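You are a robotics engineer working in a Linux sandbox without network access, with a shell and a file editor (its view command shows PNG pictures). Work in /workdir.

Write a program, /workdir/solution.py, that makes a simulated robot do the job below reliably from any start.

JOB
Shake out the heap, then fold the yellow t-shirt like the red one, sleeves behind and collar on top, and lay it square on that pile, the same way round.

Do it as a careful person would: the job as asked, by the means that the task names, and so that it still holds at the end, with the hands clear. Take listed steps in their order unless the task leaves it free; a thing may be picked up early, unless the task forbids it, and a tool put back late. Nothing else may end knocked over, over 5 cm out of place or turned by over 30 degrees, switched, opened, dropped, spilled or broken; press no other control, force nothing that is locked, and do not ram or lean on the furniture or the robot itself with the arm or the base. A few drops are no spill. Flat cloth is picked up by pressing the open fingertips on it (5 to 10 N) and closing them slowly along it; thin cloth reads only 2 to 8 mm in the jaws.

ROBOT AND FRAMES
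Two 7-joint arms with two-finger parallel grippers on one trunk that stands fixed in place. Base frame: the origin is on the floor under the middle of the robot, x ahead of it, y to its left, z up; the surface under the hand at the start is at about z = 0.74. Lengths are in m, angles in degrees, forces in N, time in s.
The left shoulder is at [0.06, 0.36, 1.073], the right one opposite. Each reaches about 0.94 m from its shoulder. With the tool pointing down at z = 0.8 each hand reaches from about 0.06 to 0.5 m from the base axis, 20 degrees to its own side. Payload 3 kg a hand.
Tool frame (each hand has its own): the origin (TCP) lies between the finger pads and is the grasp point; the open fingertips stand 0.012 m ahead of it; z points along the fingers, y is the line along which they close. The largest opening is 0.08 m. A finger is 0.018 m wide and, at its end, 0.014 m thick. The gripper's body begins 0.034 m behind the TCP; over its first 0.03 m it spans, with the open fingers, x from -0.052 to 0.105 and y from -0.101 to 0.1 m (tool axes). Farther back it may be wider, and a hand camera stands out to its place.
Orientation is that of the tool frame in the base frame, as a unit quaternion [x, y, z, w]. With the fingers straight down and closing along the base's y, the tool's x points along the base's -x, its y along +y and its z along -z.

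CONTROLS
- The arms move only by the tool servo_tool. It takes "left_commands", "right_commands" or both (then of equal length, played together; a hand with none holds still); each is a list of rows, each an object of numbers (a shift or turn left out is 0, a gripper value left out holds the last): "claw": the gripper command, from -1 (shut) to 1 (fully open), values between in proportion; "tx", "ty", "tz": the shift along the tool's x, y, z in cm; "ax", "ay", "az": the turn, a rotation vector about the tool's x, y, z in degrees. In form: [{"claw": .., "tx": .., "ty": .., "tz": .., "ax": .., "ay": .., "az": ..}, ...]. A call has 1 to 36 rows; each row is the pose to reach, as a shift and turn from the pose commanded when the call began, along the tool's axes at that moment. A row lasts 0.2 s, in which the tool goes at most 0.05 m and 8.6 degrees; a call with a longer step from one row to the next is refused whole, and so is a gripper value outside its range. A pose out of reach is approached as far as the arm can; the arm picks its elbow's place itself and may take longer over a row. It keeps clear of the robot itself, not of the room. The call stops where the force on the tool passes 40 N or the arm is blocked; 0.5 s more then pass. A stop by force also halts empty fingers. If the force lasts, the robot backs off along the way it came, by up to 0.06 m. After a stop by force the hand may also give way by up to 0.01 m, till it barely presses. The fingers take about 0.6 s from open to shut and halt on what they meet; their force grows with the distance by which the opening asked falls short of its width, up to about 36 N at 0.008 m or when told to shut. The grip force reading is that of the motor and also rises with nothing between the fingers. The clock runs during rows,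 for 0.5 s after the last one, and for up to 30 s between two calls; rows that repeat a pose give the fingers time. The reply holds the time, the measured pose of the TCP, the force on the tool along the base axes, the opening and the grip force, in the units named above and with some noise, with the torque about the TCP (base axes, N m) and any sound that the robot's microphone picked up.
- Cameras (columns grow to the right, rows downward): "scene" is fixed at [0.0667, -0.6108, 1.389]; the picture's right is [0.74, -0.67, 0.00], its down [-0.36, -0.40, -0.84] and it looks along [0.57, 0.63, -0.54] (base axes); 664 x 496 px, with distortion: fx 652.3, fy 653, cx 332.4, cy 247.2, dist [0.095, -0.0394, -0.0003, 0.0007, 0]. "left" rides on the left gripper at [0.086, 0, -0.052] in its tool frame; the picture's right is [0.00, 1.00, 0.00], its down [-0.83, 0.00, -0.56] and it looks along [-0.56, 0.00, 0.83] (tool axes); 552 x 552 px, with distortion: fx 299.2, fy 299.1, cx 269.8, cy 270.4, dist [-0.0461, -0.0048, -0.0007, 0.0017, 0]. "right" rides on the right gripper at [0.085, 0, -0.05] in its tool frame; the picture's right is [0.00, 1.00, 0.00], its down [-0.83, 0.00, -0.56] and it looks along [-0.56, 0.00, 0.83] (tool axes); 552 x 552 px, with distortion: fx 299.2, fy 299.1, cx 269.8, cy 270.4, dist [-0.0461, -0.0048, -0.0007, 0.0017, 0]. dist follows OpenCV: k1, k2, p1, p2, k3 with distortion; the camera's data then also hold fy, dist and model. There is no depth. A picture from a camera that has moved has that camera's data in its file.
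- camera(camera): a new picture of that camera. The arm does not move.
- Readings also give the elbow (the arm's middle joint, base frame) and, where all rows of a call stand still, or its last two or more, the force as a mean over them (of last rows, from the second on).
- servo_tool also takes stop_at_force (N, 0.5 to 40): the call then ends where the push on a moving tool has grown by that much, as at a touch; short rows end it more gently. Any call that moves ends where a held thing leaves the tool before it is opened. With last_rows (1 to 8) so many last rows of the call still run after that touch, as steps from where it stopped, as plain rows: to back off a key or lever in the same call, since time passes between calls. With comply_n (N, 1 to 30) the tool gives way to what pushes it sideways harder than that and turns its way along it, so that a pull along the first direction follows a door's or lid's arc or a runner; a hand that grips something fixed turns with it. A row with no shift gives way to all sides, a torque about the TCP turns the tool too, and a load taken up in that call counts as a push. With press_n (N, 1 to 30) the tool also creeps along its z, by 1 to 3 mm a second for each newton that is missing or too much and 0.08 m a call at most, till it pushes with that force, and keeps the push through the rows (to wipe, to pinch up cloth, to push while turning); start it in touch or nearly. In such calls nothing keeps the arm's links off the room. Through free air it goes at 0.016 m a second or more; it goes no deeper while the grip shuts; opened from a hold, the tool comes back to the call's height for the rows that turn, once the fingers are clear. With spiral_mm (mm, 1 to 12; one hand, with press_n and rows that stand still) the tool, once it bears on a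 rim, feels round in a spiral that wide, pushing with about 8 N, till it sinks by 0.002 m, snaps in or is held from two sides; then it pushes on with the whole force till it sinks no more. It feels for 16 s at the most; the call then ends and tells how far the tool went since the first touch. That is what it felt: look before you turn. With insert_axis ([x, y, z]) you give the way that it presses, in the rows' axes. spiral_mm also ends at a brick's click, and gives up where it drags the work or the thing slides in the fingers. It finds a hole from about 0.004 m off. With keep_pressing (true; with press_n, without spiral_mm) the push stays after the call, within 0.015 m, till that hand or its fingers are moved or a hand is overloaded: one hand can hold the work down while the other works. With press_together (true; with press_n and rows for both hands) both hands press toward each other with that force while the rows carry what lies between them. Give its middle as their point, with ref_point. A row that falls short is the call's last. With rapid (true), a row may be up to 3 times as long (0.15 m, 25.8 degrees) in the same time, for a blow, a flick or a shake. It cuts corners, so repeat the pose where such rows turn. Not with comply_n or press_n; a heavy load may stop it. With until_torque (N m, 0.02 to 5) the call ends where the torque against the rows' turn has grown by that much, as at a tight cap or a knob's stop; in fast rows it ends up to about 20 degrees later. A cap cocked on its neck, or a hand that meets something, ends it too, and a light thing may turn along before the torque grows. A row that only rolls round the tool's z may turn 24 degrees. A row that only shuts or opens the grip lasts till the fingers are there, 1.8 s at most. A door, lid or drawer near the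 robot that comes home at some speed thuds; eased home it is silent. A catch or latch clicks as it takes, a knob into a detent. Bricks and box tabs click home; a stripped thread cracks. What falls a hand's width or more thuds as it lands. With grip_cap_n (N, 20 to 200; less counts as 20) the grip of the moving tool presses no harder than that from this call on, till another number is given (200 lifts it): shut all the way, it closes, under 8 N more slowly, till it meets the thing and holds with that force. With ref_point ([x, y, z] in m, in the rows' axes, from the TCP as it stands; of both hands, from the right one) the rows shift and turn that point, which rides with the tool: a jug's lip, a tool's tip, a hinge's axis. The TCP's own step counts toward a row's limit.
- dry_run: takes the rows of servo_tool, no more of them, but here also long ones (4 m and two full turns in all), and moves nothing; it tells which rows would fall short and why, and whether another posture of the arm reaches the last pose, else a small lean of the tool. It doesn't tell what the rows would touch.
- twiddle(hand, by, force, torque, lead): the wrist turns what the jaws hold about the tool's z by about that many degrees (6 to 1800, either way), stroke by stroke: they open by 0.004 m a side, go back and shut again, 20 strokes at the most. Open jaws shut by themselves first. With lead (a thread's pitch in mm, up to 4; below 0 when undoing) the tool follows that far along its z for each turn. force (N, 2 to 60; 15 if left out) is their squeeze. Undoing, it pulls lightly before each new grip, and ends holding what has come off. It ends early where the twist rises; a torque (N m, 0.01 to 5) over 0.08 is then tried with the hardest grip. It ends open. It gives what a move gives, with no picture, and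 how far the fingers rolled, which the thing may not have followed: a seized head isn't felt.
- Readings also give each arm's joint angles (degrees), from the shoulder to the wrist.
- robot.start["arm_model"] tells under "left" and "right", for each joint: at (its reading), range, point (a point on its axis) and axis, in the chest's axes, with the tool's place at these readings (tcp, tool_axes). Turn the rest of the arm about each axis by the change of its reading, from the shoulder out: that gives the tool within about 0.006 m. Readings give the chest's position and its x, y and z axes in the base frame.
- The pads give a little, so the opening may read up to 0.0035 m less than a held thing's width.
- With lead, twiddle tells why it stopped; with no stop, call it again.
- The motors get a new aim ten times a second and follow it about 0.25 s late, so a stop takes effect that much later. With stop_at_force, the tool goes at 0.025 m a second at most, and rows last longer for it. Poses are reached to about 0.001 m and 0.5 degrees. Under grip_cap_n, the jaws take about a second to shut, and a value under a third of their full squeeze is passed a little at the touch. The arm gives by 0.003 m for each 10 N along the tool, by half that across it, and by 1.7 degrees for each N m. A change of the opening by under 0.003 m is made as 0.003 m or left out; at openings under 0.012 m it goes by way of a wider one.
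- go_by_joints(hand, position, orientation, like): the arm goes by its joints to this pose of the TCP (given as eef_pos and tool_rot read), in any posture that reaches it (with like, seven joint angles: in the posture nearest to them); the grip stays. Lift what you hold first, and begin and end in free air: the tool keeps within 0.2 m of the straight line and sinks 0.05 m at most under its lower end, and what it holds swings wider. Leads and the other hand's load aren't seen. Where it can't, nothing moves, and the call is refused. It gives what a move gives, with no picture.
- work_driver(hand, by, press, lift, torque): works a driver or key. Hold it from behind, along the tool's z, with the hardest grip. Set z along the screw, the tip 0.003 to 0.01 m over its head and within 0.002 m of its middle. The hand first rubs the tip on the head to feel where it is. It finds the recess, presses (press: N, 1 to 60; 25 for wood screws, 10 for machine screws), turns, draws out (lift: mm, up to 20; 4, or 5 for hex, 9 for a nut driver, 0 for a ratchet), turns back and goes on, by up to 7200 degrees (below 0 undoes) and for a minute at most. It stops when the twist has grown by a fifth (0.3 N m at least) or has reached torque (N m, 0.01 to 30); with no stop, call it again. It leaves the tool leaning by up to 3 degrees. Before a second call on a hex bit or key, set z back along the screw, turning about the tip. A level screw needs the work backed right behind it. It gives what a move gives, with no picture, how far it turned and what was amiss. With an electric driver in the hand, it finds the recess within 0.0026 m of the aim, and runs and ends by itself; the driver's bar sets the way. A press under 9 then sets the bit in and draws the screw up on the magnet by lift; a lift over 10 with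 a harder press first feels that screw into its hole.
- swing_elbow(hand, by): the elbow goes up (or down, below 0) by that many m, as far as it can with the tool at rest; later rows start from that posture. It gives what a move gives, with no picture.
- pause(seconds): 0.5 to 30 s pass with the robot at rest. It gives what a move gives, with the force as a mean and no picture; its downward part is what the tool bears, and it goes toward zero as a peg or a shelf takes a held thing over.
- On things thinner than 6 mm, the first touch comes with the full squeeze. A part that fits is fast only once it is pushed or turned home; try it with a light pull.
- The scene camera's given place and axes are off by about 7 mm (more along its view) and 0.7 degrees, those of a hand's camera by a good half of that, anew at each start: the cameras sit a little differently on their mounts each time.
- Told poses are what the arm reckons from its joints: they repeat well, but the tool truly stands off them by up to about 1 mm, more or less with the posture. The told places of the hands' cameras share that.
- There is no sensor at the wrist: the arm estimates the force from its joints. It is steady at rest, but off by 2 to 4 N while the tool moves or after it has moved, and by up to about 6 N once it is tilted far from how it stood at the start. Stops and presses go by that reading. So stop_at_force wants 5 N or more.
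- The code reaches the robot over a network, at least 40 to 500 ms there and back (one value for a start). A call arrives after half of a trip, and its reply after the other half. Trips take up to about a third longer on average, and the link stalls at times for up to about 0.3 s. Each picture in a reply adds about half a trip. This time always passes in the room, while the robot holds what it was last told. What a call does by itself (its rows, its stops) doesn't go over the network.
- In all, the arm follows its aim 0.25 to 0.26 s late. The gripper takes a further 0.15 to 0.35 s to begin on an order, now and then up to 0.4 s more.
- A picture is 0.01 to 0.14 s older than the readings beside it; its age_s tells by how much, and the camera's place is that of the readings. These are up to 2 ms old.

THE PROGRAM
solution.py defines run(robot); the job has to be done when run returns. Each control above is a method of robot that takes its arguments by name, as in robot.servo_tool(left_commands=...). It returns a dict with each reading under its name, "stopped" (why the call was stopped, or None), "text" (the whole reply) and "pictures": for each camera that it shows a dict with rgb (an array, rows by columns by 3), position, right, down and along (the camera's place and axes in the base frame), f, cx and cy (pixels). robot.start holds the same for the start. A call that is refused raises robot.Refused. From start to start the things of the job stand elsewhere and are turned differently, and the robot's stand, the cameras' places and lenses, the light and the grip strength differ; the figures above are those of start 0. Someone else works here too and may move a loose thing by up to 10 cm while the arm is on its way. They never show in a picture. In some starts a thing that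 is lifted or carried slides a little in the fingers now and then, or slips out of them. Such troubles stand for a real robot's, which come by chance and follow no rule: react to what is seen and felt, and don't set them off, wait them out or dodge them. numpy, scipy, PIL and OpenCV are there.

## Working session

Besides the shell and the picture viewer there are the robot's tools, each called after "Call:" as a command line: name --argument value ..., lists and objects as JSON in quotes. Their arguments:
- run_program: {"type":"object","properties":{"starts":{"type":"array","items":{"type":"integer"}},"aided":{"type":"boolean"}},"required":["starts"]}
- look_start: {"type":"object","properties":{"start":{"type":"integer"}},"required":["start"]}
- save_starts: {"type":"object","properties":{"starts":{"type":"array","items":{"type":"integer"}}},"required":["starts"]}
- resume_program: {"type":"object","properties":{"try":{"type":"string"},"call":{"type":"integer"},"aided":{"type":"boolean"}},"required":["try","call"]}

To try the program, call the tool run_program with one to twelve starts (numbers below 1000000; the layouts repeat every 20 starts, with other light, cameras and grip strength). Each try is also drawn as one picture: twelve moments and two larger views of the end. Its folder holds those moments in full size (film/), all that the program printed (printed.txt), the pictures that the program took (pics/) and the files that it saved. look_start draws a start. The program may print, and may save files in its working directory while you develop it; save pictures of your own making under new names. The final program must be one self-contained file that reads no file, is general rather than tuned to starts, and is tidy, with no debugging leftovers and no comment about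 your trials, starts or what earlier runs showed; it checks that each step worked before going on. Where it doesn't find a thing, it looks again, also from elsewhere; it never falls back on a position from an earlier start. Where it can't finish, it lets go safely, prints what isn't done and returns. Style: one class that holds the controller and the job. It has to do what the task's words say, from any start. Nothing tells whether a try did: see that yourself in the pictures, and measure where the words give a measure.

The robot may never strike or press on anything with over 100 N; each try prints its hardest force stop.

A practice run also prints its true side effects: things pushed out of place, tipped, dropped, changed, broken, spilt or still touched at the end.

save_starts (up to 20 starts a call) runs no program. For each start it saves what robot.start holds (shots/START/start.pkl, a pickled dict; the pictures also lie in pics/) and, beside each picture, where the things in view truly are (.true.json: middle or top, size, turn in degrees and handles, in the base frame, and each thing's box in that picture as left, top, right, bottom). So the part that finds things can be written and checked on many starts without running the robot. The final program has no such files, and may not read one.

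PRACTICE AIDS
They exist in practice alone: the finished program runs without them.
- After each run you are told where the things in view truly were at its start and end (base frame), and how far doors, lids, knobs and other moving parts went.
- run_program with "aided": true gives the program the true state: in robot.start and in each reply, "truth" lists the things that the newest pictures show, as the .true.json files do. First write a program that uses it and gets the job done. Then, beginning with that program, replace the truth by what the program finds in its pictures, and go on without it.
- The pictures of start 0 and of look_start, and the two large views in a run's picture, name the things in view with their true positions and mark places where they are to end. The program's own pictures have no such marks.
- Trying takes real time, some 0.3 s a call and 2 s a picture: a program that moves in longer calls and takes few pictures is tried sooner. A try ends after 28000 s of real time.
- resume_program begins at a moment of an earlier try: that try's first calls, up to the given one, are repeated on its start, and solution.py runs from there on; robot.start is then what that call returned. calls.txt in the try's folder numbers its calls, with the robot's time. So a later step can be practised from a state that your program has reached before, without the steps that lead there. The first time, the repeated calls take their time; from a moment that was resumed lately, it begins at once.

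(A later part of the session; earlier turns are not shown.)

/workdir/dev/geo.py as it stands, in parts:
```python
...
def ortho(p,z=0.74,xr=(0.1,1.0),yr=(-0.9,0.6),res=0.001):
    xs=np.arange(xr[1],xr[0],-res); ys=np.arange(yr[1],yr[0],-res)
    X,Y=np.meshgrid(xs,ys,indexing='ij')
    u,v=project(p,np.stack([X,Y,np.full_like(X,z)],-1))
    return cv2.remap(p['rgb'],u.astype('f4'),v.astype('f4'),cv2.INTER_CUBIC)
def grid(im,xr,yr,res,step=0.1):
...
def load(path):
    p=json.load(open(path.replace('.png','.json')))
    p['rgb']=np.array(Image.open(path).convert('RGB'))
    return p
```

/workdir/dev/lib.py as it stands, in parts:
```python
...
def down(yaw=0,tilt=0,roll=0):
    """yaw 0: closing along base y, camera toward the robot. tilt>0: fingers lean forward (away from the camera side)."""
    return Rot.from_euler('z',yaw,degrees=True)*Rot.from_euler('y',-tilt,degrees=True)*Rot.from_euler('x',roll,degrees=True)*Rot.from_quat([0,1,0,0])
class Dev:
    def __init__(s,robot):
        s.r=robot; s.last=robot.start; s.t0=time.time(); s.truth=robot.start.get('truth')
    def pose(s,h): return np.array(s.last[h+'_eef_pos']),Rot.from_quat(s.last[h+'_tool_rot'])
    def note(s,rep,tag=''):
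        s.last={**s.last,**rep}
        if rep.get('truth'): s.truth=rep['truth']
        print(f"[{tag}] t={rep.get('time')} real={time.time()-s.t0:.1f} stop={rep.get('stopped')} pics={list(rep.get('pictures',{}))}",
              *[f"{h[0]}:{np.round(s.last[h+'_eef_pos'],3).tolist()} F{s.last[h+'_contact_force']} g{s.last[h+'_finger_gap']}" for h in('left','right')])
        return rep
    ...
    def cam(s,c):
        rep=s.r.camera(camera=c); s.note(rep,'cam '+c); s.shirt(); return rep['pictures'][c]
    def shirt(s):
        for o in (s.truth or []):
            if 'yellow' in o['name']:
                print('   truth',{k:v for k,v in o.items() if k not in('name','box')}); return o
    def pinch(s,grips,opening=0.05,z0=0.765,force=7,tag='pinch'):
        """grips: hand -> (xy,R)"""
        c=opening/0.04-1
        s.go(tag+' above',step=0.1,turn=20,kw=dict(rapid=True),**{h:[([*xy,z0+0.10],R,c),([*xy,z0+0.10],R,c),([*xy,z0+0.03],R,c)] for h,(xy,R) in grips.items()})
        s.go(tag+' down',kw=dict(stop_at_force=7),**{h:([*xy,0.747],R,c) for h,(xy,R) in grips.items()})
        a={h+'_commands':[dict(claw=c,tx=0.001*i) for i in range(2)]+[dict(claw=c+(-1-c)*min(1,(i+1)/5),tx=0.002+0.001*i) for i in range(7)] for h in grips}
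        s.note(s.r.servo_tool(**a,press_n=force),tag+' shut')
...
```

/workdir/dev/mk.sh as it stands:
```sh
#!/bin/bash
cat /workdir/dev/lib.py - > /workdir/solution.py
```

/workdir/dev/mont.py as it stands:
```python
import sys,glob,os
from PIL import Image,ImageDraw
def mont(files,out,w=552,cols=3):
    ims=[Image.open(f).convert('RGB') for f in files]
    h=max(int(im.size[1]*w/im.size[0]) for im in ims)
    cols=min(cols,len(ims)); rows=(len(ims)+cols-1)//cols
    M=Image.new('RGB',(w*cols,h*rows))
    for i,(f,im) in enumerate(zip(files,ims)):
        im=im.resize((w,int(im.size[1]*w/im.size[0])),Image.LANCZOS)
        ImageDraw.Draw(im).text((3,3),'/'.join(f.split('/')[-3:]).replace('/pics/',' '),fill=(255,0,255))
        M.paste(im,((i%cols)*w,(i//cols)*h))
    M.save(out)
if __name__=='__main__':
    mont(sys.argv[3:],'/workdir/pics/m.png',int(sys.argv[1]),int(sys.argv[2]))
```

```bash
cd /workdir; ls runs; cut -c1-330 runs/00[4-7]*/printed.txt | head -40
```

```text
002_start1
003_start0
004_start0
004_start16
004_start2
004_start5
   truth {'centre': [0.53, -0.13, 0.772], 'corners': [[0.429, -0.079, 0.743], [0.578, -0.248, 0.748], [0.628, -0.174, 0.742], [0.459, -0.031, 0.744]], 'top_z': 0.851, 'own_corners': [[0.451, -0.135, 0.741], [0.523, -0.126, 0.741], [0.58, -0.229, 0.741], [0.475, -0.054, 0.741]], 'lies_open': 0.2, 'neck': [0.614, -0.152, 0.745]}
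[park] t=1.4 real=2.2 stop=None pics=[] l:[0.45, 0.349, 1.1] F[-0.5, -0.2, 0.3] g0.08 r:[0.483, -0.407, 1.059] F[-0.1, -1.9, -1.2] g0.08
[pinch above] t=3.1 real=8.4 stop=None pics=[] l:[0.45, 0.349, 1.101] F[-0.6, -0.4, 0.3] g0.08 r:[0.573, -0.215, 0.796] F[0.6, -0.8, -1.9] g0.05
[pinch down] t=5.5 real=31.0 stop=stopped in row 2 (right hand): the force on the tool changed by as much as was asked; the commanded pose now lies on the row's line, as far along as the tool got pics=[] l:[0.45, 0.349, 1.1] F[0.4, 1.6, 0.4] g0.08 r:[0.574, -0.215, 0.76] F[0.4, -1.7, 0.5] g0.05
[pinch shut] t=14.4 real=161.1 stop=None pics=[] l:[0.45, 0.349, 1.1] F[1.4, 1.3, -0.2] g0.08 r:[0.574, -0.214, 0.756] F[-2.9, 2.5, 7.9] g0.0034
[lift] t=19.3 real=223.9 stop=None pics=[] l:[0.45, 0.35, 1.2] F[-0.5, 0.6, -2.6] g0.08 r:[0.5, -0.118, 1.396] F[-1.5, 0.2, -1.4] g0.003
[cam left] t=None real=225.5 stop=None pics=['left'] l:[0.45, 0.35, 1.2] F[-0.5, 0.6, -2.6] g0.08 r:[0.5, -0.118, 1.396] F[-1.5, 0.2, -1.4] g0.003
   truth {'centre': [0.511, -0.102, 1.15], 'corners': [[0.425, -0.109, 1.041], [0.523, -0.189, 1.113], [0.566, -0.082, 0.951], [0.477, -0.021, 1.025]], 'top_z': 1.409, 'own_corners': [[0.469, -0.063, 0.945], [0.545, -0.152, 1.096], [0.508, -0.128, 1.375], [0.551, -0.097, 0.945]], 'lies_open': 0.11, 'neck': [0.489, -0.157, 1.16]}
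[shake] t=21.9 real=254.1 stop=None pics=[] l:[0.45, 0.35, 1.2] F[0.2, -0.2, -0.7] g0.08 r:[0.5, -0.12, 1.42] F[-1.6, 0.6, -3.0] g0.003
[cam left] t=None real=256.4 stop=None pics=['left'] l:[0.45, 0.35, 1.2] F[0.2, -0.2, -0.7] g0.08 r:[0.5, -0.12, 1.42] F[-1.6, 0.6, -3.0] g0.003
   truth {'centre': [0.519, -0.115, 1.171], 'corners': [[0.452, -0.158, 1.067], [0.548, -0.171, 1.146], [0.586, -0.096, 1.004], [0.483, -0.056, 1.038]], 'top_z': 1.432, 'own_corners': [[0.481, -0.104, 0.958], [0.574, -0.125, 1.121], [0.508, -0.13, 1.399], [0.561, -0.091, 0.966]], 'lies_open': 0.09, 'neck': [0.51, -0.165, 1.181]}
[lay] t=27.1 real=297.5 stop=None pics=[] l:[0.45, 0.4, 1.2] F[-0.9, 0.9, 1.4] g0.08 r:[0.518, -0.34, 0.801] F[0.6, 0.1, -1.5] g0.003
[rel] t=29.8 real=315.2 stop=None pics=[] l:[0.45, 0.4, 1.2] F[-1.1, -0.3, 0.7] g0.08 r:[0.521, -0.34, 0.899] F[-0.5, 1.0, -0.3] g0.08
[look] t=32.5 real=317.9 stop=None pics=[] l:[0.555, -0.034, 1.248] F[-1.3, 0.3, 0.7] g0.08 r:[0.42, -0.501, 1.099] F[0.7, 0.3, -1.4] g0.08
[cam left] t=None real=319.6 stop=None pics=['left'] l:[0.555, -0.034, 1.248] F[-1.3, 0.3, 0.7] g0.08 r:[0.42, -0.501, 1.099] F[0.7, 0.3, -1.4] g0.08
   truth {'centre': [0.53, -0.17, 0.758], 'corners': [[0.489, -0.325, 0.761], [0.566, -0.359, 0.75], [0.611, 0.019, 0.751], [0.488, -0.014, 0.751]], 'top_z': 0.799, 'own_corners': [[0.509, -0.007, 0.742], [0.58, -0.143, 0.747], [0.555, -0.354, 0.747], [0.607, 0.002, 0.741]], 'lies_open': 0.34, 'neck': [0.54, -0.217, 0.742]}
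   truth {'centre': [0.524, -0.149, 0.772], 'corners': [[0.427, -0.105, 0.742], [0.595, -0.248, 0.744], [0.625, -0.2, 0.743], [0.476, -0.032, 0.748]], 'top_z': 0.851, 'own_corners': [[0.603, -0.144, 0.741], [0.531, -0.154, 0.741], [0.475, -0.051, 0.741], [0.579, -0.226, 0.741]], 'lies_open': 0.2, 'neck': [0.44, -0.127, 0.745]}
[park] t=1.2 real=1.8 stop=None pics=[] l:[0.45, 0.35, 1.1] F[-0.3, 0.2, 0.6] g0.0801 r:[0.485, -0.407, 1.063] F[-0.2, -0.8, 0.2] g0.0801
[pinch above] t=3.1 real=7.5 stop=None pics=[] l:[0.45, 0.35, 1.1] F[1.4, 0.7, 2.6] g0.0801 r:[0.482, -0.064, 0.796] F[-0.8, -0.2, 1.0] g0.0499
[pinch down] t=5.6 real=31.0 stop=stopped in row 2 (right hand): the force on the tool changed by as much as was asked; the commanded pose now lies on the row's line, as far along as the tool got pics=[] l:[0.45, 0.35, 1.1] F[0.8, -1.6, 3.0] g0.0801 r:[0.482, -0.065, 0.76] F[-1.2, -0.2, 3.7] g0.0499
[pinch shut] t=9.5 real=78.9 stop=None pics=[] l:[0.45, 0.35, 1.1] F[1.4, -1.5, 2.8] g0.0801 r:[0.483, -0.066, 0.756] F[-0.7, -2.8, 7.4] g0.0026
[lift] t=14.5 real=150.8 stop=None pics=[] l:[0.45, 0.35, 1.2] F[-0.2, 0.2, 2.0] g0.0801 r:[0.498, -0.123, 1.397] F[1.2, -0.4, 0.3] g0.0026
[cam left] t=None real=155.3 stop=None pics=['left'] l:[0.45, 0.35, 1.2] F[-0.2, 0.2, 2.0] g0.0801 r:[0.498, -0.123, 1.397] F[1.2, -0.4, 0.3] g0.0026
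   truth {'centre': [0.488, -0.124, 1.139], 'corners': [[0.414, -0.112, 1.017], [0.442, -0.205, 1.028], [0.553, -0.138, 1.053], [0.51, -0.064, 0.942]], 'top_z': 1.407, 'own_corners': [[0.454, -0.143, 0.929], [0.517, -0.093, 1.083], [0.51, -0.106, 1.377], [0.514, -0.086, 0.936]], 'lies_open': 0.1, 'neck': [0.501, -0.176, 1.157]}
[shake] t=17.4 real=189.1 stop=None pics=[] l:[0.45, 0.35, 1.2] F[0.3, -0.1, 2.0] g0.0801 r:[0.5, -0.12, 1.421] F[0.5, 0.3, 0.5] g0.0026
[cam left] t=None real=191.4 stop=None pics=['left'] l:[0.45, 0.35, 1.2] F[0.3, -0.1, 2.0] g0.0801 r:[0.5, -0.12, 1.421] F[0.5, 0.3, 0.5] g0.0026
   truth {'centre': [0.487, -0.12, 1.16], 'corners': [[0.427, -0.096, 0.953], [0.45, -0.186, 1.04], [0.555, -0.167, 1.056], [0.494, -0.067, 1.04]], 'top_z': 1.43, 'own_corners': [[0.492, -0.149, 0.947], [0.46, -0.081, 1.107], [0.514, -0.102, 1.402], [0.451, -0.098, 0.958]], 'lies_open': 0.09, 'neck': [0.536, -0.14, 1.174]}
[lay] t=22.9 real=251.5 stop=None pics=[] l:[0.45, 0.4, 1.2] F[0.3, -0.3, 2.1] g0.0801 r:[0.52, -0.337, 0.799] F[0.2, -0.5, -1.0] g0.0026
[rel] t=24.9 real=268.4 stop=None pics=[] l:[0.45, 0.4, 1.2] F[1.3, -0.6, 3.3] g0.0801 r:[0.52, -0.34, 0.9] F[0.6, 0.7, -1.1] g0.0796
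[look] t=27.5 real=274.2 stop=None pics=[] l:[0.556, -0.033, 1.248] F[0.7, -0.2, 0.7] g0.0801 r:[0.42, -0.501, 1.1] F[-0.1, 0.0, -1.3] g0.0796
[cam left] t=None real=275.9 stop=None pics=['left'] l:[0.556, -0.033, 1.248] F[0.7, -0.2, 0.7] g0.0801 r:[0.42, -0.501, 1.1] F[-0.1, 0.0, -1.3] g0.0796
   truth {'centre': [0.496, -0.147, 0.762], 'corners': [[0.467, 0.018, 0.748], [0.502, -0.367, 0.751], [0.542, -0.369, 0.756], [0.522, 0.012, 0.76]], 'top_z': 0.81, 'own_corners': [[0.517, -0.05, 0.741], [0.478, -0.08, 0.785], [0.541, -0.352, 0.763], [0.486, 0.018, 0.741]], 'lies_open': 0.28, 'neck': [0.512, -0.161, 0.756]}
   truth {'centre': [0.48, -0.081, 0.772], 'corners': [[0.379, -0.029, 0.743], [0.528, -0.198, 0.748], [0.577, -0.124, 0.742], [0.409, 0.019, 0.744]], 'top_z': 0.851, 'own_corners': [[0.401, -0.085, 0.741], [0.473, -0.076, 0.741], [0.529, -0.179, 0.741], [0.425, -0.004, 0.741]], 'lies_open': 0.2, 'neck': [0.564, -0.102, 0.745]}
[park] t=1.6 real=2.4 stop=None pics=[] l:[0.449, 0.35, 1.1] F[-0.6, -0.3, 0.9] g0.0799 r:[0.507, -0.316, 1.041] F[0.6, -0.1, -0.2] g0.0799
[pinch above] t=3.4 real=8.1 stop=None pics=[] l:[0.45, 0.35, 1.1] F[0.2, -1.2, 0.6] g0.0799 r:[0.523, -0.166, 0.795] F[1.4, -0.6, -0.3] g0.0499
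[pinch down] t=6.0 real=30.8 stop=stopped in row 2 (right hand): the force on the tool changed by as much as was asked; the commanded pose now lies on the row's line, as far along as the tool got pics=[] l:[0.45, 0.349, 1.1] F[0.4, -2.1, 0.4] g0.0799 r:[0.523, -0.166, 0.76] F[-0.3, 0.3, 3.6] g0.0499
[pinch shut] t=14.9 real=154.5 stop=None pics=[] l:[0.449, 0.35, 1.1] F[0.4, -2.1, 0.4] g0.0799 r:[0.523, -0.165, 0.756] F[-2.0, 1.1, 7.2] g0.0031
[lift] t=19.9 real=222.5 stop=None pics=[] l:[0.45, 0.35, 1.2] F[-3.4, 1.0, 1.0] g0.0799 r:[0.5, -0.118, 1.397] F[-0.9, -0.5, -2.3] g0.0029
[cam left] t=None real=226.5 stop=None pics=['left'] l:[0.45, 0.35, 1.2] F[-3.4, 1.0, 1.0] g0.0799 r:[0.5, -0.118, 1.397] F[-0.9, -0.5, -2.3] g0.0029
   truth {'centre': [0.525, -0.113, 1.148], 'corners': [[0.454, -0.138, 1.034], [0.543, -0.192, 1.079], [0.592, -0.106, 0.953], [0.508, -0.036, 1.028]], 'top_z': 1.407, 'own_corners': [[0.496, -0.089, 0.937], [0.535, -0.176, 1.097], [0.509, -0.126, 1.382], [0.576, -0.12, 0.947]], 'lies_open': 0.11, 'neck': [0.489, -0.155, 1.158]
```

```bash
cd /workdir; ls runs/004_start0/pics; cat > dev/om.py <<'EOF'
import sys,glob; sys.path.insert(0,'/workdir/dev')
from geo import *
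def om(files,cols=3,res=0.00125,xr=(0.28,0.9),yr=(-0.5,0.32),z=0.745,out='/workdir/pics/m.png'):
    ims=[]
    for f in files:
        im=grid(ortho(load(f),z,xr,yr,res),xr,yr,res)
        cv2.putText(im,'/'.join(f.split('/')[-3:]).replace('/pics/',' ')[:-4],(40,im.shape[0]-6),0,0.45,(255,0,255),1); ims.append(im)
    cols=min(cols,len(ims))
    while len(ims)%cols: ims.append(ims[0]*0)
    Image.fromarray(np.vstack([np.hstack(ims[i:i+cols]) for i in range(0,len(ims),cols)])).save(out)
if __name__=='__main__': om(sys.argv[3:],int(sys.argv[2]),float(sys.argv[1])/1000)
EOF
python3 dev/om.py 1.1 2 $(for d in runs/004*; do ls $d/pics/*left.png | tail -1; done); cp pics/m.png pics/m2.png;  python3 dev/mont.py 500 4 $(for d in runs/004*; do ls $d/pics/*left.png | tail -2|head -1; done)
```

```text
000_left.json
000_left.png
000_right.json
000_right.png
000_scene.json
000_scene.png
008_left.json
008_left.png
011_left.json
011_left.png
017_left.json
017_left.png
```

View /workdir/pics/m2.png

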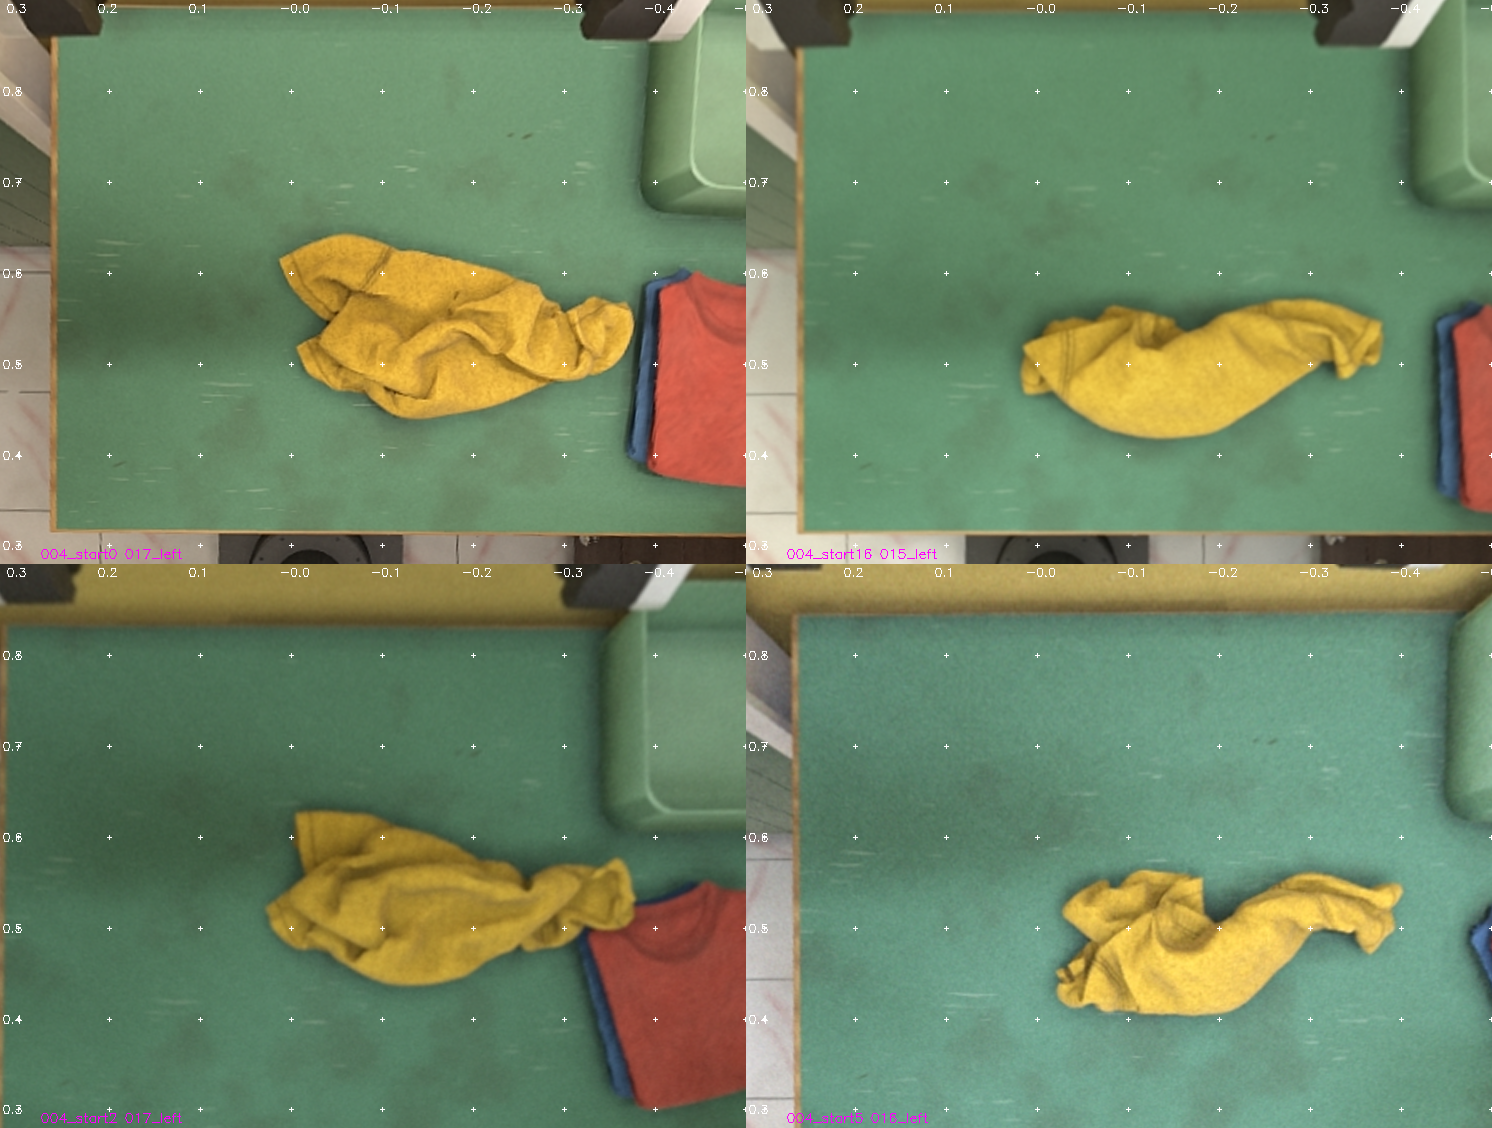

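View /workdir/pics/m.png

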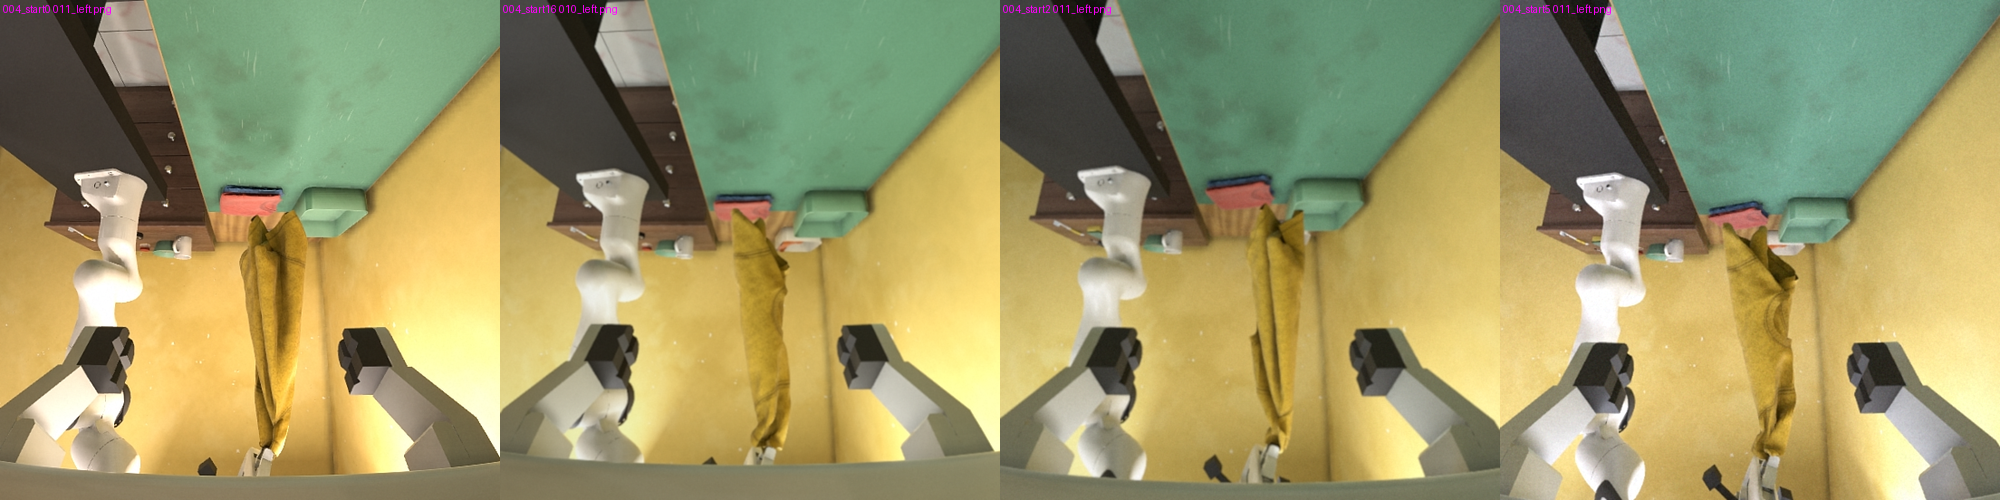

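```bash
cd /workdir && python3 - <<'EOF'
import pickle
L=[pickle.load(open(f'shots/{i}/start.pkl','rb'))['left_eef_pos'] for i in range(20)]
src=open('dev/lib.py').read()
src=src[:src.index('    def pinch')]
src=src.replace("class Dev:",f"LANES=np.array({L})\nLOG=open('log.txt','w')\ndef log(*a): print(*a,file=LOG,flush=True)\nclass Dev:")
src=src.replace("s.truth=robot.start.get('truth')","s.truth=robot.start.get('truth'); s.lane=int(np.argmin(np.linalg.norm(LANES-robot.start['left_eef_pos'],axis=1))); s.shots=[]")
src=src.replace('print(f"[{tag}]','log(f"[{tag}]').replace("stop={rep.get('stopped')} pics={list(rep.get('pictures',{}))}","stop={str(rep.get('stopped'))[:70]}").replace("print('   truth'","log('   truth'").replace("('name','box')","('name','box','corners')")
src=src.replace("s.shirt(); return rep['pictures'][c]","o=s.shirt(); s.shots.append((c,{k:v for k,v in rep['pictures'][c].items() if k!='rgb'},o)); pickle.dump(s.shots,open('shots.pkl','wb')); return rep['pictures'][c]")
src+='''    def fast(s,tag,step=0.1,turn=20,**g): return s.go(tag,step=step,turn=turn,kw=dict(rapid=True),**g)
    def pinch(s,grips,opening=0.05,z0=0.785,force=7,tag='pinch',above=0.09):
        """grips: hand -> (xy,R)"""
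        c=opening/0.04-1
        s.fast(tag+' above',**{h:[([*xy,z0+above],R,c),([*xy,z0+above-0.03],R,c),([*xy,z0],R,c)] for h,(xy,R) in grips.items()})
        for h,(xy,R) in grips.items():
            s.go(tag+' down',kw=dict(stop_at_force=6),**{h:([*xy,0.747],R,c)})
        a={h+'_commands':[dict(claw=c,tx=0.03)]+[dict(claw=c+(-1-c)*min(1,(i+1)/5),tx=0.03*(-1)**(i+1),az=0.3*(-1)**i) for i in range(8)] for h in grips}
        s.note(s.r.servo_tool(**a,press_n=force),tag+' shut')
    def look(s,h='left',xy=(0.54,-0.08),z=1.22,other=None,yaw=0):
        g={h:([*xy,z],down(yaw,-20),1)}
        o='right' if h=='left' else 'left'
        g[o]=other or ([0.42,-0.5 if o=='right' else 0.4,1.1],down(0),1)
        s.fast('look',**g)
        return s.cam(h)
    def hang_lay(s,h,p,yaw,y0,y1,x=0.55):
        s.pinch({h:(p,down(yaw))})
        s.fast('hang',step=0.07,turn=15,**{h:[([*p,0.95],None,-1),([x,y0,1.27],down(0),-1),([x,y0,1.33],None,-1),([x,y0,1.26],None,-1),([x,y0,1.33],None,-1),([x,y0,1.25],None,-1),([x,y1,0.79],None,-1),(None,None,-1),(None,None,0.5)]})
        s.fast('rel',**{h:[([x,y1,0.90],None,1)]})
    def spread(s,pl,pr,yl,yr,dmin,dmax,direction=-1,yc=-0.08):
        s.pinch({'left':(pl,down(yl)),'right':(pr,down(yr))},opening=0.04)
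        d0=min(dmin,np.linalg.norm(pl-pr)); RL,RR=down(-90),down(90)
        def both(x,z,d,c=-1): return ([x,yc+d/2,z],RL,c),([x,yc-d/2,z],RR,c)
        def go(tag,w,f=s.fast,**k): return f(tag,left=[a for a,b in w],right=[b for a,b in w],**k)
        w=[(([*pl,0.85],None,-1),([*pr,0.85],None,-1)),both(0.52,1.18,d0),both(0.52,1.18,dmin)]
        go('lift',w,step=0.07,turn=15)
        go('stretch',[both(0.52,1.18,dmax)],f=s.go,step=0.01,kw=dict(stop_at_force=5))
        d=s.pose('left')[0][1]-s.pose('right')[0][1]-0.01; log('   span',d+0.01)
        go('shake',[both(x,z,d) for x,z in[(0.52,1.28),(0.52,1.17),(0.52,1.28),(0.52,1.17),(0.52,1.2)]],step=0.14)
        if direction<0: w=[both(0.45,1.2,d),both(0.72,1.2,d),both(0.70,1.12,d)];w2=[both(0.40,0.82,d),both(0.35,0.775,d)]
        else: w=[both(0.45,1.2,d),both(0.27,1.15,d),both(0.27,1.08,d)];w2=[both(0.60,0.82,d),both(0.70,0.775,d)]
        go('lay',w+w2+[w2[-1],both(*w2[-1][0][0][::2],d,0.2)],step=0.08)
        s.fast('rel',left=(s.pose('left')[0]+[0,0.01,0.12],None,1),right=(s.pose('right')[0]+[0,-0.01,0.12],None,1))
'''
open('dev/lib.py','w').write(src)
EOF
dev/mk.sh <<'EOF'
def run(robot):
    d=Dev(robot); o=d.shirt(); lane=d.lane
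    c=np.array(o['centre'][:2]); oc=np.array(o['own_corners'])[:,:2]
    p=oc[2]; u=(p-c)/np.linalg.norm(p-c)
    p=p-0.015*u
    yaw=np.degrees(np.arctan2(u[1],u[0]))-90; yaw=(yaw+90)%180-90
    d.fast('park',left=([0.45,0.35,1.1],None,1))
    d.hang_lay('right',p,yaw,0.2,-0.29)
    d.look()
    for it,pair in enumerate([[(2,3),(2,3)],[(2,0),(0,1)],[(2,3),(0,1)]][lane%3]):
        o=d.shirt(); c=np.array(o['centre'][:2]); oc=np.array(o['own_corners'])[:,:2]
        a,b=sorted([oc[i] for i in pair],key=lambda q:-q[1])
        if np.linalg.norm(a-b)<0.16: log('too close'); break
        a=a+0.015*(c-a)/np.linalg.norm(c-a); b=b+0.015*(c-b)/np.linalg.norm(c-b)
        ang=np.degrees(np.arctan2(*(a-b)[::-1]))-90
        dm=0.2 if pair==(0,1) else 0.36
        d.spread(a,b,-90+ang,90+ang,dm,dm+0.16,direction=[-1,1][(lane//3+it)%2])
        d.look(); print(pair,d.shirt()['lies_open'])
EOF
```

```text
(no output)
```

Call:
run_program --starts '[0,1,2,3,4,5,6,7,8,9,10,11]' --aided true

```text
start 0: the program ran to its end; ended at 18 s after 8 calls; force stops 0; side effects: none; picture: runs/005_start0/film.png
truly, at the start (base frame, m): yellow t-shirt middle [0.53, -0.13, 0.772], its own corners (two of the hem, then the upper outer ends) [[0.451, -0.135, 0.741], [0.523, -0.126, 0.741], [0.58, -0.229, 0.741], [0.475, -0.054, 0.741]], the middle of its top edge [0.614, -0.152, 0.745], 20% lying open; folded red t-shirt middle [0.483, -0.464, 0.771], turned -95.0 degrees; folded blue t-shirt middle [0.493, -0.466, 0.75], turned -98.0 degrees; green washing tub middle [0.77, -0.53, 0.782], turned -93.0 degrees
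truly, at the end (base frame, m): yellow t-shirt middle [0.55, 0.085, 0.773], its own corners (two of the hem, then the upper outer ends) [[0.519, 0.183, 0.742], [0.612, 0.085, 0.754], [0.449, 0.059, 0.742], [0.591, 0.119, 0.741]], the middle of its top edge [0.565, 0.043, 0.742], 17% lying open; folded red t-shirt middle [0.483, -0.464, 0.771], turned -95.0 degrees; folded blue t-shirt middle [0.493, -0.466, 0.75], turned -98.0 degrees

start 1: the program ran to its end; ended at 71 s after 30 calls; force stops 0; side effects: none; picture: runs/005_start1/film.png
truly, at the start (base frame, m): yellow t-shirt middle [0.53, -0.081, 0.772], its own corners (two of the hem, then the upper outer ends) [[0.451, -0.086, 0.741], [0.523, -0.076, 0.741], [0.579, -0.179, 0.741], [0.475, -0.004, 0.741]], the middle of its top edge [0.614, -0.103, 0.745], 20% lying open; folded red t-shirt middle [0.472, -0.523, 0.771], turned -76.0 degrees; folded blue t-shirt middle [0.482, -0.511, 0.75], turned -79.0 degrees; green washing tub middle [0.761, -0.486, 0.782], turned -90.0 degrees
truly, at the end (base frame, m): yellow t-shirt middle [0.588, -0.176, 0.752], its own corners (two of the hem, then the upper outer ends) [[0.719, 0.04, 0.755], [0.627, -0.186, 0.741], [0.372, -0.262, 0.746], [0.655, -0.206, 0.741]], the middle of its top edge [0.503, -0.261, 0.742], 47% lying open; folded red t-shirt middle [0.472, -0.523, 0.771], turned -76.0 degrees; folded blue t-shirt middle [0.482, -0.511, 0.75], turned -79.0 degrees
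(2, 0) 0.5
(0, 1) 0.47

start 2: the program ran to its end; ended at 18 s after 8 calls; force stops 0; side effects: none; picture: runs/005_start2/film.png
truly, at the start (base frame, m): yellow t-shirt middle [0.48, -0.081, 0.772], its own corners (two of the hem, then the upper outer ends) [[0.401, -0.085, 0.741], [0.473, -0.076, 0.741], [0.529, -0.179, 0.741], [0.425, -0.004, 0.741]], the middle of its top edge [0.564, -0.102, 0.745], 20% lying open; folded red t-shirt middle [0.439, -0.422, 0.771], turned -76.0 degrees; folded blue t-shirt middle [0.449, -0.409, 0.75], turned -78.0 degrees; green washing tub middle [0.728, -0.49, 0.782], turned -89.0 degrees
truly, at the end (base frame, m): yellow t-shirt middle [0.564, 0.126, 0.771], its own corners (two of the hem, then the upper outer ends) [[0.488, 0.165, 0.742], [0.582, 0.177, 0.759], [0.548, 0.052, 0.741], [0.599, 0.2, 0.741]], the middle of its top edge [0.566, 0.079, 0.754], 17% lying open; folded red t-shirt middle [0.439, -0.422, 0.771], turned -76.0 degrees; folded blue t-shirt middle [0.449, -0.409, 0.75], turned -78.0 degrees

start 3: the program ran to its end; ended at 74 s after 30 calls; force stops 1, the hardest at 43 N; side effects: none; picture: runs/005_start3/film.png
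truly, at the start (base frame, m): yellow t-shirt middle [0.48, -0.131, 0.772], its own corners (two of the hem, then the upper outer ends) [[0.401, -0.135, 0.741], [0.473, -0.126, 0.741], [0.53, -0.229, 0.741], [0.425, -0.054, 0.741]], the middle of its top edge [0.564, -0.152, 0.745], 20% lying open; folded red t-shirt middle [0.417, -0.557, 0.771], turned -100.0 degrees; folded blue t-shirt middle [0.426, -0.559, 0.75], turned -103.0 degrees; green washing tub middle [0.727, -0.562, 0.782], turned -89.0 degrees
truly, at the end (base frame, m): yellow t-shirt middle [0.4, -0.122, 0.749], its own corners (two of the hem, then the upper outer ends) [[0.579, 0.006, 0.749], [0.556, -0.295, 0.743], [0.336, -0.329, 0.757], [0.343, 0.121, 0.744]], the middle of its top edge [0.408, -0.113, 0.746], 59% lying open; folded red t-shirt middle [0.417, -0.557, 0.771], turned -100.0 degrees; folded blue t-shirt middle [0.426, -0.559, 0.75], turned -103.0 degrees
(2, 3) 0.53
(2, 3) 0.59

start 4: the program ran to its end; ended at 20 s after 8 calls; force stops 0; side effects: none; picture: runs/005_start4/film.png
truly, at the start (base frame, m): yellow t-shirt middle [0.53, -0.18, 0.772], its own corners (two of the hem, then the upper outer ends) [[0.451, -0.185, 0.741], [0.523, -0.176, 0.741], [0.58, -0.279, 0.741], [0.475, -0.104, 0.741]], the middle of its top edge [0.614, -0.202, 0.745], 20% lying open; folded red t-shirt middle [0.475, -0.555, 0.771], turned -87.0 degrees; folded blue t-shirt middle [0.486, -0.55, 0.75], turned -90.0 degrees; green washing tub middle [0.777, -0.587, 0.782], turned -93.0 degrees
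truly, at the end (base frame, m): yellow t-shirt middle [0.543, 0.126, 0.778], its own corners (two of the hem, then the upper outer ends) [[0.542, 0.201, 0.742], [0.571, 0.101, 0.756], [0.492, 0.159, 0.773], [0.582, 0.079, 0.741]], the middle of its top edge [0.481, 0.122, 0.759], 14% lying open; folded red t-shirt middle [0.475, -0.555, 0.771], turned -87.0 degrees; folded blue t-shirt middle [0.486, -0.55, 0.75], turned -90.0 degrees

start 5: the program ran to its end; ended at 17 s after 8 calls; force stops 0; side effects: none; picture: runs/005_start5/film.png
truly, at the start (base frame, m): yellow t-shirt middle [0.474, -0.149, 0.772], its own corners (two of the hem, then the upper outer ends) [[0.553, -0.144, 0.741], [0.481, -0.154, 0.741], [0.425, -0.051, 0.741], [0.529, -0.226, 0.741]], the middle of its top edge [0.39, -0.127, 0.745], 20% lying open; folded red t-shirt middle [0.433, -0.584, 0.771], turned -68.0 degrees; folded blue t-shirt middle [0.441, -0.576, 0.75], turned -70.0 degrees
truly, at the end (base frame, m): yellow t-shirt middle [0.508, 0.163, 0.773], its own corners (two of the hem, then the upper outer ends) [[0.585, 0.142, 0.742], [0.509, 0.119, 0.764], [0.469, 0.219, 0.753], [0.504, 0.099, 0.741]], the middle of its top edge [0.504, 0.219, 0.753], 17% lying open; folded red t-shirt middle [0.433, -0.584, 0.771], turned -68.0 degrees; folded blue t-shirt middle [0.441, -0.576, 0.75], turned -70.0 degrees

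start 6: the program ran to its end; ended at 19 s after 8 calls; force stops 0; side effects: none; picture: runs/005_start6/film.png
truly, at the start (base frame, m): yellow t-shirt middle [0.48, -0.131, 0.772], its own corners (two of the hem, then the upper outer ends) [[0.401, -0.135, 0.741], [0.473, -0.126, 0.741], [0.53, -0.229, 0.741], [0.425, -0.054, 0.741]], the middle of its top edge [0.564, -0.152, 0.745], 20% lying open; folded red t-shirt middle [0.422, -0.449, 0.771], turned -87.0 degrees; folded blue t-shirt middle [0.433, -0.444, 0.75], turned -90.0 degrees; green washing tub middle [0.722, -0.531, 0.782], turned -86.0 degrees
truly, at the end (base frame, m): yellow t-shirt middle [0.562, 0.117, 0.769], its own corners (two of the hem, then the upper outer ends) [[0.502, 0.186, 0.742], [0.622, 0.113, 0.755], [0.533, 0.028, 0.741], [0.613, 0.163, 0.741]], the middle of its top edge [0.571, 0.08, 0.744], 18% lying open; folded red t-shirt middle [0.422, -0.449, 0.771], turned -87.0 degrees; folded blue t-shirt middle [0.433, -0.444, 0.75], turned -90.0 degrees

start 7: the program ran to its end; ended at 77 s after 20 calls; force stops 4, the hardest at 51 N; side effects: child tee on the floor; picture: runs/005_start7/film.png
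truly, at the start (base frame, m): yellow t-shirt middle [0.524, -0.249, 0.772], its own corners (two of the hem, then the upper outer ends) [[0.603, -0.244, 0.741], [0.531, -0.254, 0.741], [0.475, -0.151, 0.741], [0.579, -0.326, 0.741]], the middle of its top edge [0.44, -0.227, 0.745], 20% lying open; folded red t-shirt middle [0.472, -0.563, 0.771], turned -98.0 degrees; folded blue t-shirt middle [0.482, -0.567, 0.75], turned -100.0 degrees
truly, at the end (base frame, m): yellow t-shirt middle [0.65, 0.286, 0.013], its own corners (two of the hem, then the upper outer ends) [[0.768, 0.386, 0.042], [0.647, 0.315, 0.028], [0.531, 0.237, 0.001], [0.791, 0.426, 0.015]], the middle of its top edge [0.575, 0.357, 0.013], 44% lying open; folded red t-shirt middle [0.472, -0.563, 0.771], turned -98.0 degrees
(2, 0) 0.44

start 8: the program ran to its end; ended at 19 s after 8 calls; force stops 0; side effects: none; picture: runs/005_start8/film.png
truly, at the start (base frame, m): yellow t-shirt middle [0.474, -0.199, 0.772], its own corners (two of the hem, then the upper outer ends) [[0.553, -0.194, 0.741], [0.481, -0.204, 0.741], [0.425, -0.101, 0.741], [0.529, -0.276, 0.741]], the middle of its top edge [0.39, -0.177, 0.745], 20% lying open; folded red t-shirt middle [0.414, -0.604, 0.771], turned -79.0 degrees; folded blue t-shirt middle [0.425, -0.592, 0.75], turned -82.0 degrees; green washing tub middle [0.722, -0.561, 0.782], turned -89.0 degrees
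truly, at the end (base frame, m): yellow t-shirt middle [0.508, 0.205, 0.723], its own corners (two of the hem, then the upper outer ends) [[0.571, 0.122, 0.742], [0.479, 0.178, 0.779], [0.493, 0.219, 0.511], [0.47, 0.14, 0.741]], the middle of its top edge [0.55, 0.226, 0.745], 16% lying open; folded red t-shirt middle [0.414, -0.604, 0.771], turned -79.0 degrees; folded blue t-shirt middle [0.425, -0.592, 0.75], turned -82.0 degrees

start 9: the program ran to its end; ended at 121 s after 32 calls; force stops 0; side effects: none; picture: runs/005_start9/film.png
truly, at the start (base frame, m): yellow t-shirt middle [0.48, -0.131, 0.772], its own corners (two of the hem, then the upper outer ends) [[0.401, -0.135, 0.741], [0.473, -0.126, 0.741], [0.53, -0.229, 0.741], [0.425, -0.054, 0.741]], the middle of its top edge [0.564, -0.152, 0.745], 20% lying open; folded red t-shirt middle [0.424, -0.566, 0.771], turned -82.0 degrees; folded blue t-shirt middle [0.436, -0.556, 0.75], turned -85.0 degrees; green washing tub middle [0.716, -0.537, 0.782], turned -92.0 degrees
truly, at the end (base frame, m): yellow t-shirt middle [0.543, 0.134, 0.768], its own corners (two of the hem, then the upper outer ends) [[0.505, 0.226, 0.742], [0.582, 0.109, 0.766], [0.44, 0.109, 0.741], [0.603, 0.128, 0.741]], the middle of its top edge [0.524, 0.089, 0.742], 20% lying open; folded red t-shirt middle [0.424, -0.566, 0.771], turned -82.0 degrees; folded blue t-shirt middle [0.436, -0.556, 0.75], turned -85.0 degrees; green washing tub middle [0.716, -0.537, 0.782], turned -92.0 degrees
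(2, 3) 0.2
(2, 3) 0.2

start 10: the program ran to its end; ended at 21 s after 8 calls; force stops 0; side effects: none; picture: runs/005_start10/film.png
truly, at the start (base frame, m): yellow t-shirt middle [0.474, -0.099, 0.772], its own corners (two of the hem, then the upper outer ends) [[0.553, -0.094, 0.741], [0.481, -0.104, 0.741], [0.425, -0.001, 0.741], [0.529, -0.176, 0.741]], the middle of its top edge [0.39, -0.077, 0.745], 20% lying open; folded red t-shirt middle [0.432, -0.51, 0.771], turned -79.0 degrees; green washing tub middle [0.712, -0.481, 0.782], turned -89.0 degrees; folded blue t-shirt middle [0.443, -0.498, 0.75], turned -81.0 degrees
truly, at the end (base frame, m): yellow t-shirt middle [0.533, 0.157, 0.78], its own corners (two of the hem, then the upper outer ends) [[0.569, 0.118, 0.741], [0.5, 0.131, 0.775], [0.591, 0.19, 0.763], [0.475, 0.133, 0.741]], the middle of its top edge [0.546, 0.197, 0.757], 13% lying open; folded red t-shirt middle [0.432, -0.51, 0.771], turned -79.0 degrees; folded blue t-shirt middle [0.443, -0.498, 0.75], turned -81.0 degrees; green washing tub middle [0.712, -0.481, 0.782], turned -89.0 degrees

start 11: the program ran to its end; ended at 20 s after 8 calls; force stops 0; side effects: none; picture: runs/005_start11/film.png
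truly, at the start (base frame, m): yellow t-shirt middle [0.474, -0.149, 0.772], its own corners (two of the hem, then the upper outer ends) [[0.553, -0.144, 0.741], [0.481, -0.154, 0.741], [0.425, -0.051, 0.741], [0.529, -0.226, 0.741]], the middle of its top edge [0.39, -0.127, 0.745], 20% lying open; folded red t-shirt middle [0.428, -0.581, 0.771], turned -76.0 degrees; folded blue t-shirt middle [0.438, -0.568, 0.75], turned -79.0 degrees
truly, at the end (base frame, m): yellow t-shirt middle [0.51, 0.159, 0.783], its own corners (two of the hem, then the upper outer ends) [[0.568, 0.148, 0.741], [0.495, 0.134, 0.765], [0.523, 0.225, 0.774], [0.479, 0.138, 0.741]], the middle of its top edge [0.523, 0.224, 0.769], 12% lying open; folded red t-shirt middle [0.428, -0.581, 0.771], turned -76.0 degrees; folded blue t-shirt middle [0.438, -0.568, 0.75], turned -79.0 degrees
```

```bash
cd /workdir; ls runs runs/005_start0; cut -c1-260 runs/005_start0/log.txt
```

```text
runs:
002_start1
003_start0
004_start0
004_start16
004_start2
004_start5
005_start0
005_start1
005_start10
005_start11
005_start2
005_start3
005_start4
005_start5
005_start6
005_start7
005_start8
005_start9

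runs/005_start0:
calls.txt
film
film.png
log.txt
pics
printed.txt
shots.pkl
solution.py
   truth {'centre': [0.53, -0.13, 0.772], 'top_z': 0.851, 'own_corners': [[0.451, -0.135, 0.741], [0.523, -0.126, 0.741], [0.58, -0.229, 0.741], [0.475, -0.054, 0.741]], 'lies_open': 0.2, 'neck': [0.614, -0.152, 0.745]}
[park] t=1.4 real=1.8 stop=None l:[0.45, 0.35, 1.1] F[-0.9, 0.2, 0.6] g0.08 r:[0.483, -0.407, 1.059] F[-0.1, -1.7, -1.2] g0.08
[pinch above] t=3.0 real=11.6 stop=None l:[0.45, 0.35, 1.1] F[-0.3, -0.6, 0.1] g0.08 r:[0.573, -0.215, 0.786] F[0.2, -1.1, -1.8] g0.05
[pinch down] t=5.1 real=49.5 stop=stopped in row 1 (right hand): the force on the tool changed by as muc l:[0.45, 0.35, 1.1] F[-0.7, 0.9, -0.5] g0.08 r:[0.574, -0.216, 0.76] F[1.3, 0.6, 1.6] g0.05
[pinch shut] t=8.1 real=112.1 stop=None l:[0.45, 0.35, 1.1] F[-0.4, 0.5, 0.3] g0.08 r:[0.574, -0.215, 0.756] F[-0.8, 1.1, 4.7] g0.003
[hang] t=11.7 real=169.3 stop=None l:[0.45, 0.35, 1.1] F[0.1, 1.7, 0.9] g0.08 r:[0.554, 0.149, 1.226] F[-0.3, -0.4, -1.7] g0.0029
[rel] t=14.7 real=203.7 stop=None l:[0.449, 0.35, 1.1] F[-1.2, 1.7, -0.7] g0.08 r:[0.549, -0.293, 0.902] F[-1.6, 1.4, -0.5] g0.0798
[look] t=17.9 real=206.7 stop=None l:[0.541, -0.08, 1.218] F[1.5, 0.0, 1.7] g0.08 r:[0.421, -0.498, 1.1] F[0.3, -1.1, -1.1] g0.0798
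[cam left] t=None real=208.4 stop=None l:[0.541, -0.08, 1.218] F[1.5, 0.0, 1.7] g0.08 r:[0.421, -0.498, 1.1] F[0.3, -1.1, -1.1] g0.0798
   truth {'centre': [0.55, 0.085, 0.773], 'top_z': 0.85, 'own_corners': [[0.519, 0.183, 0.742], [0.612, 0.085, 0.754], [0.449, 0.059, 0.742], [0.591, 0.119, 0.741]], 'lies_open': 0.17, 'neck': [0.565, 0.043, 0.742]}
   truth {'centre': [0.55, 0.085, 0.773], 'top_z': 0.85, 'own_corners': [[0.519, 0.183, 0.742], [0.612, 0.085, 0.754], [0.449, 0.059, 0.742], [0.591, 0.119, 0.741]], 'lies_open': 0.17, 'neck': [0.565, 0.043, 0.742]}
too close
```

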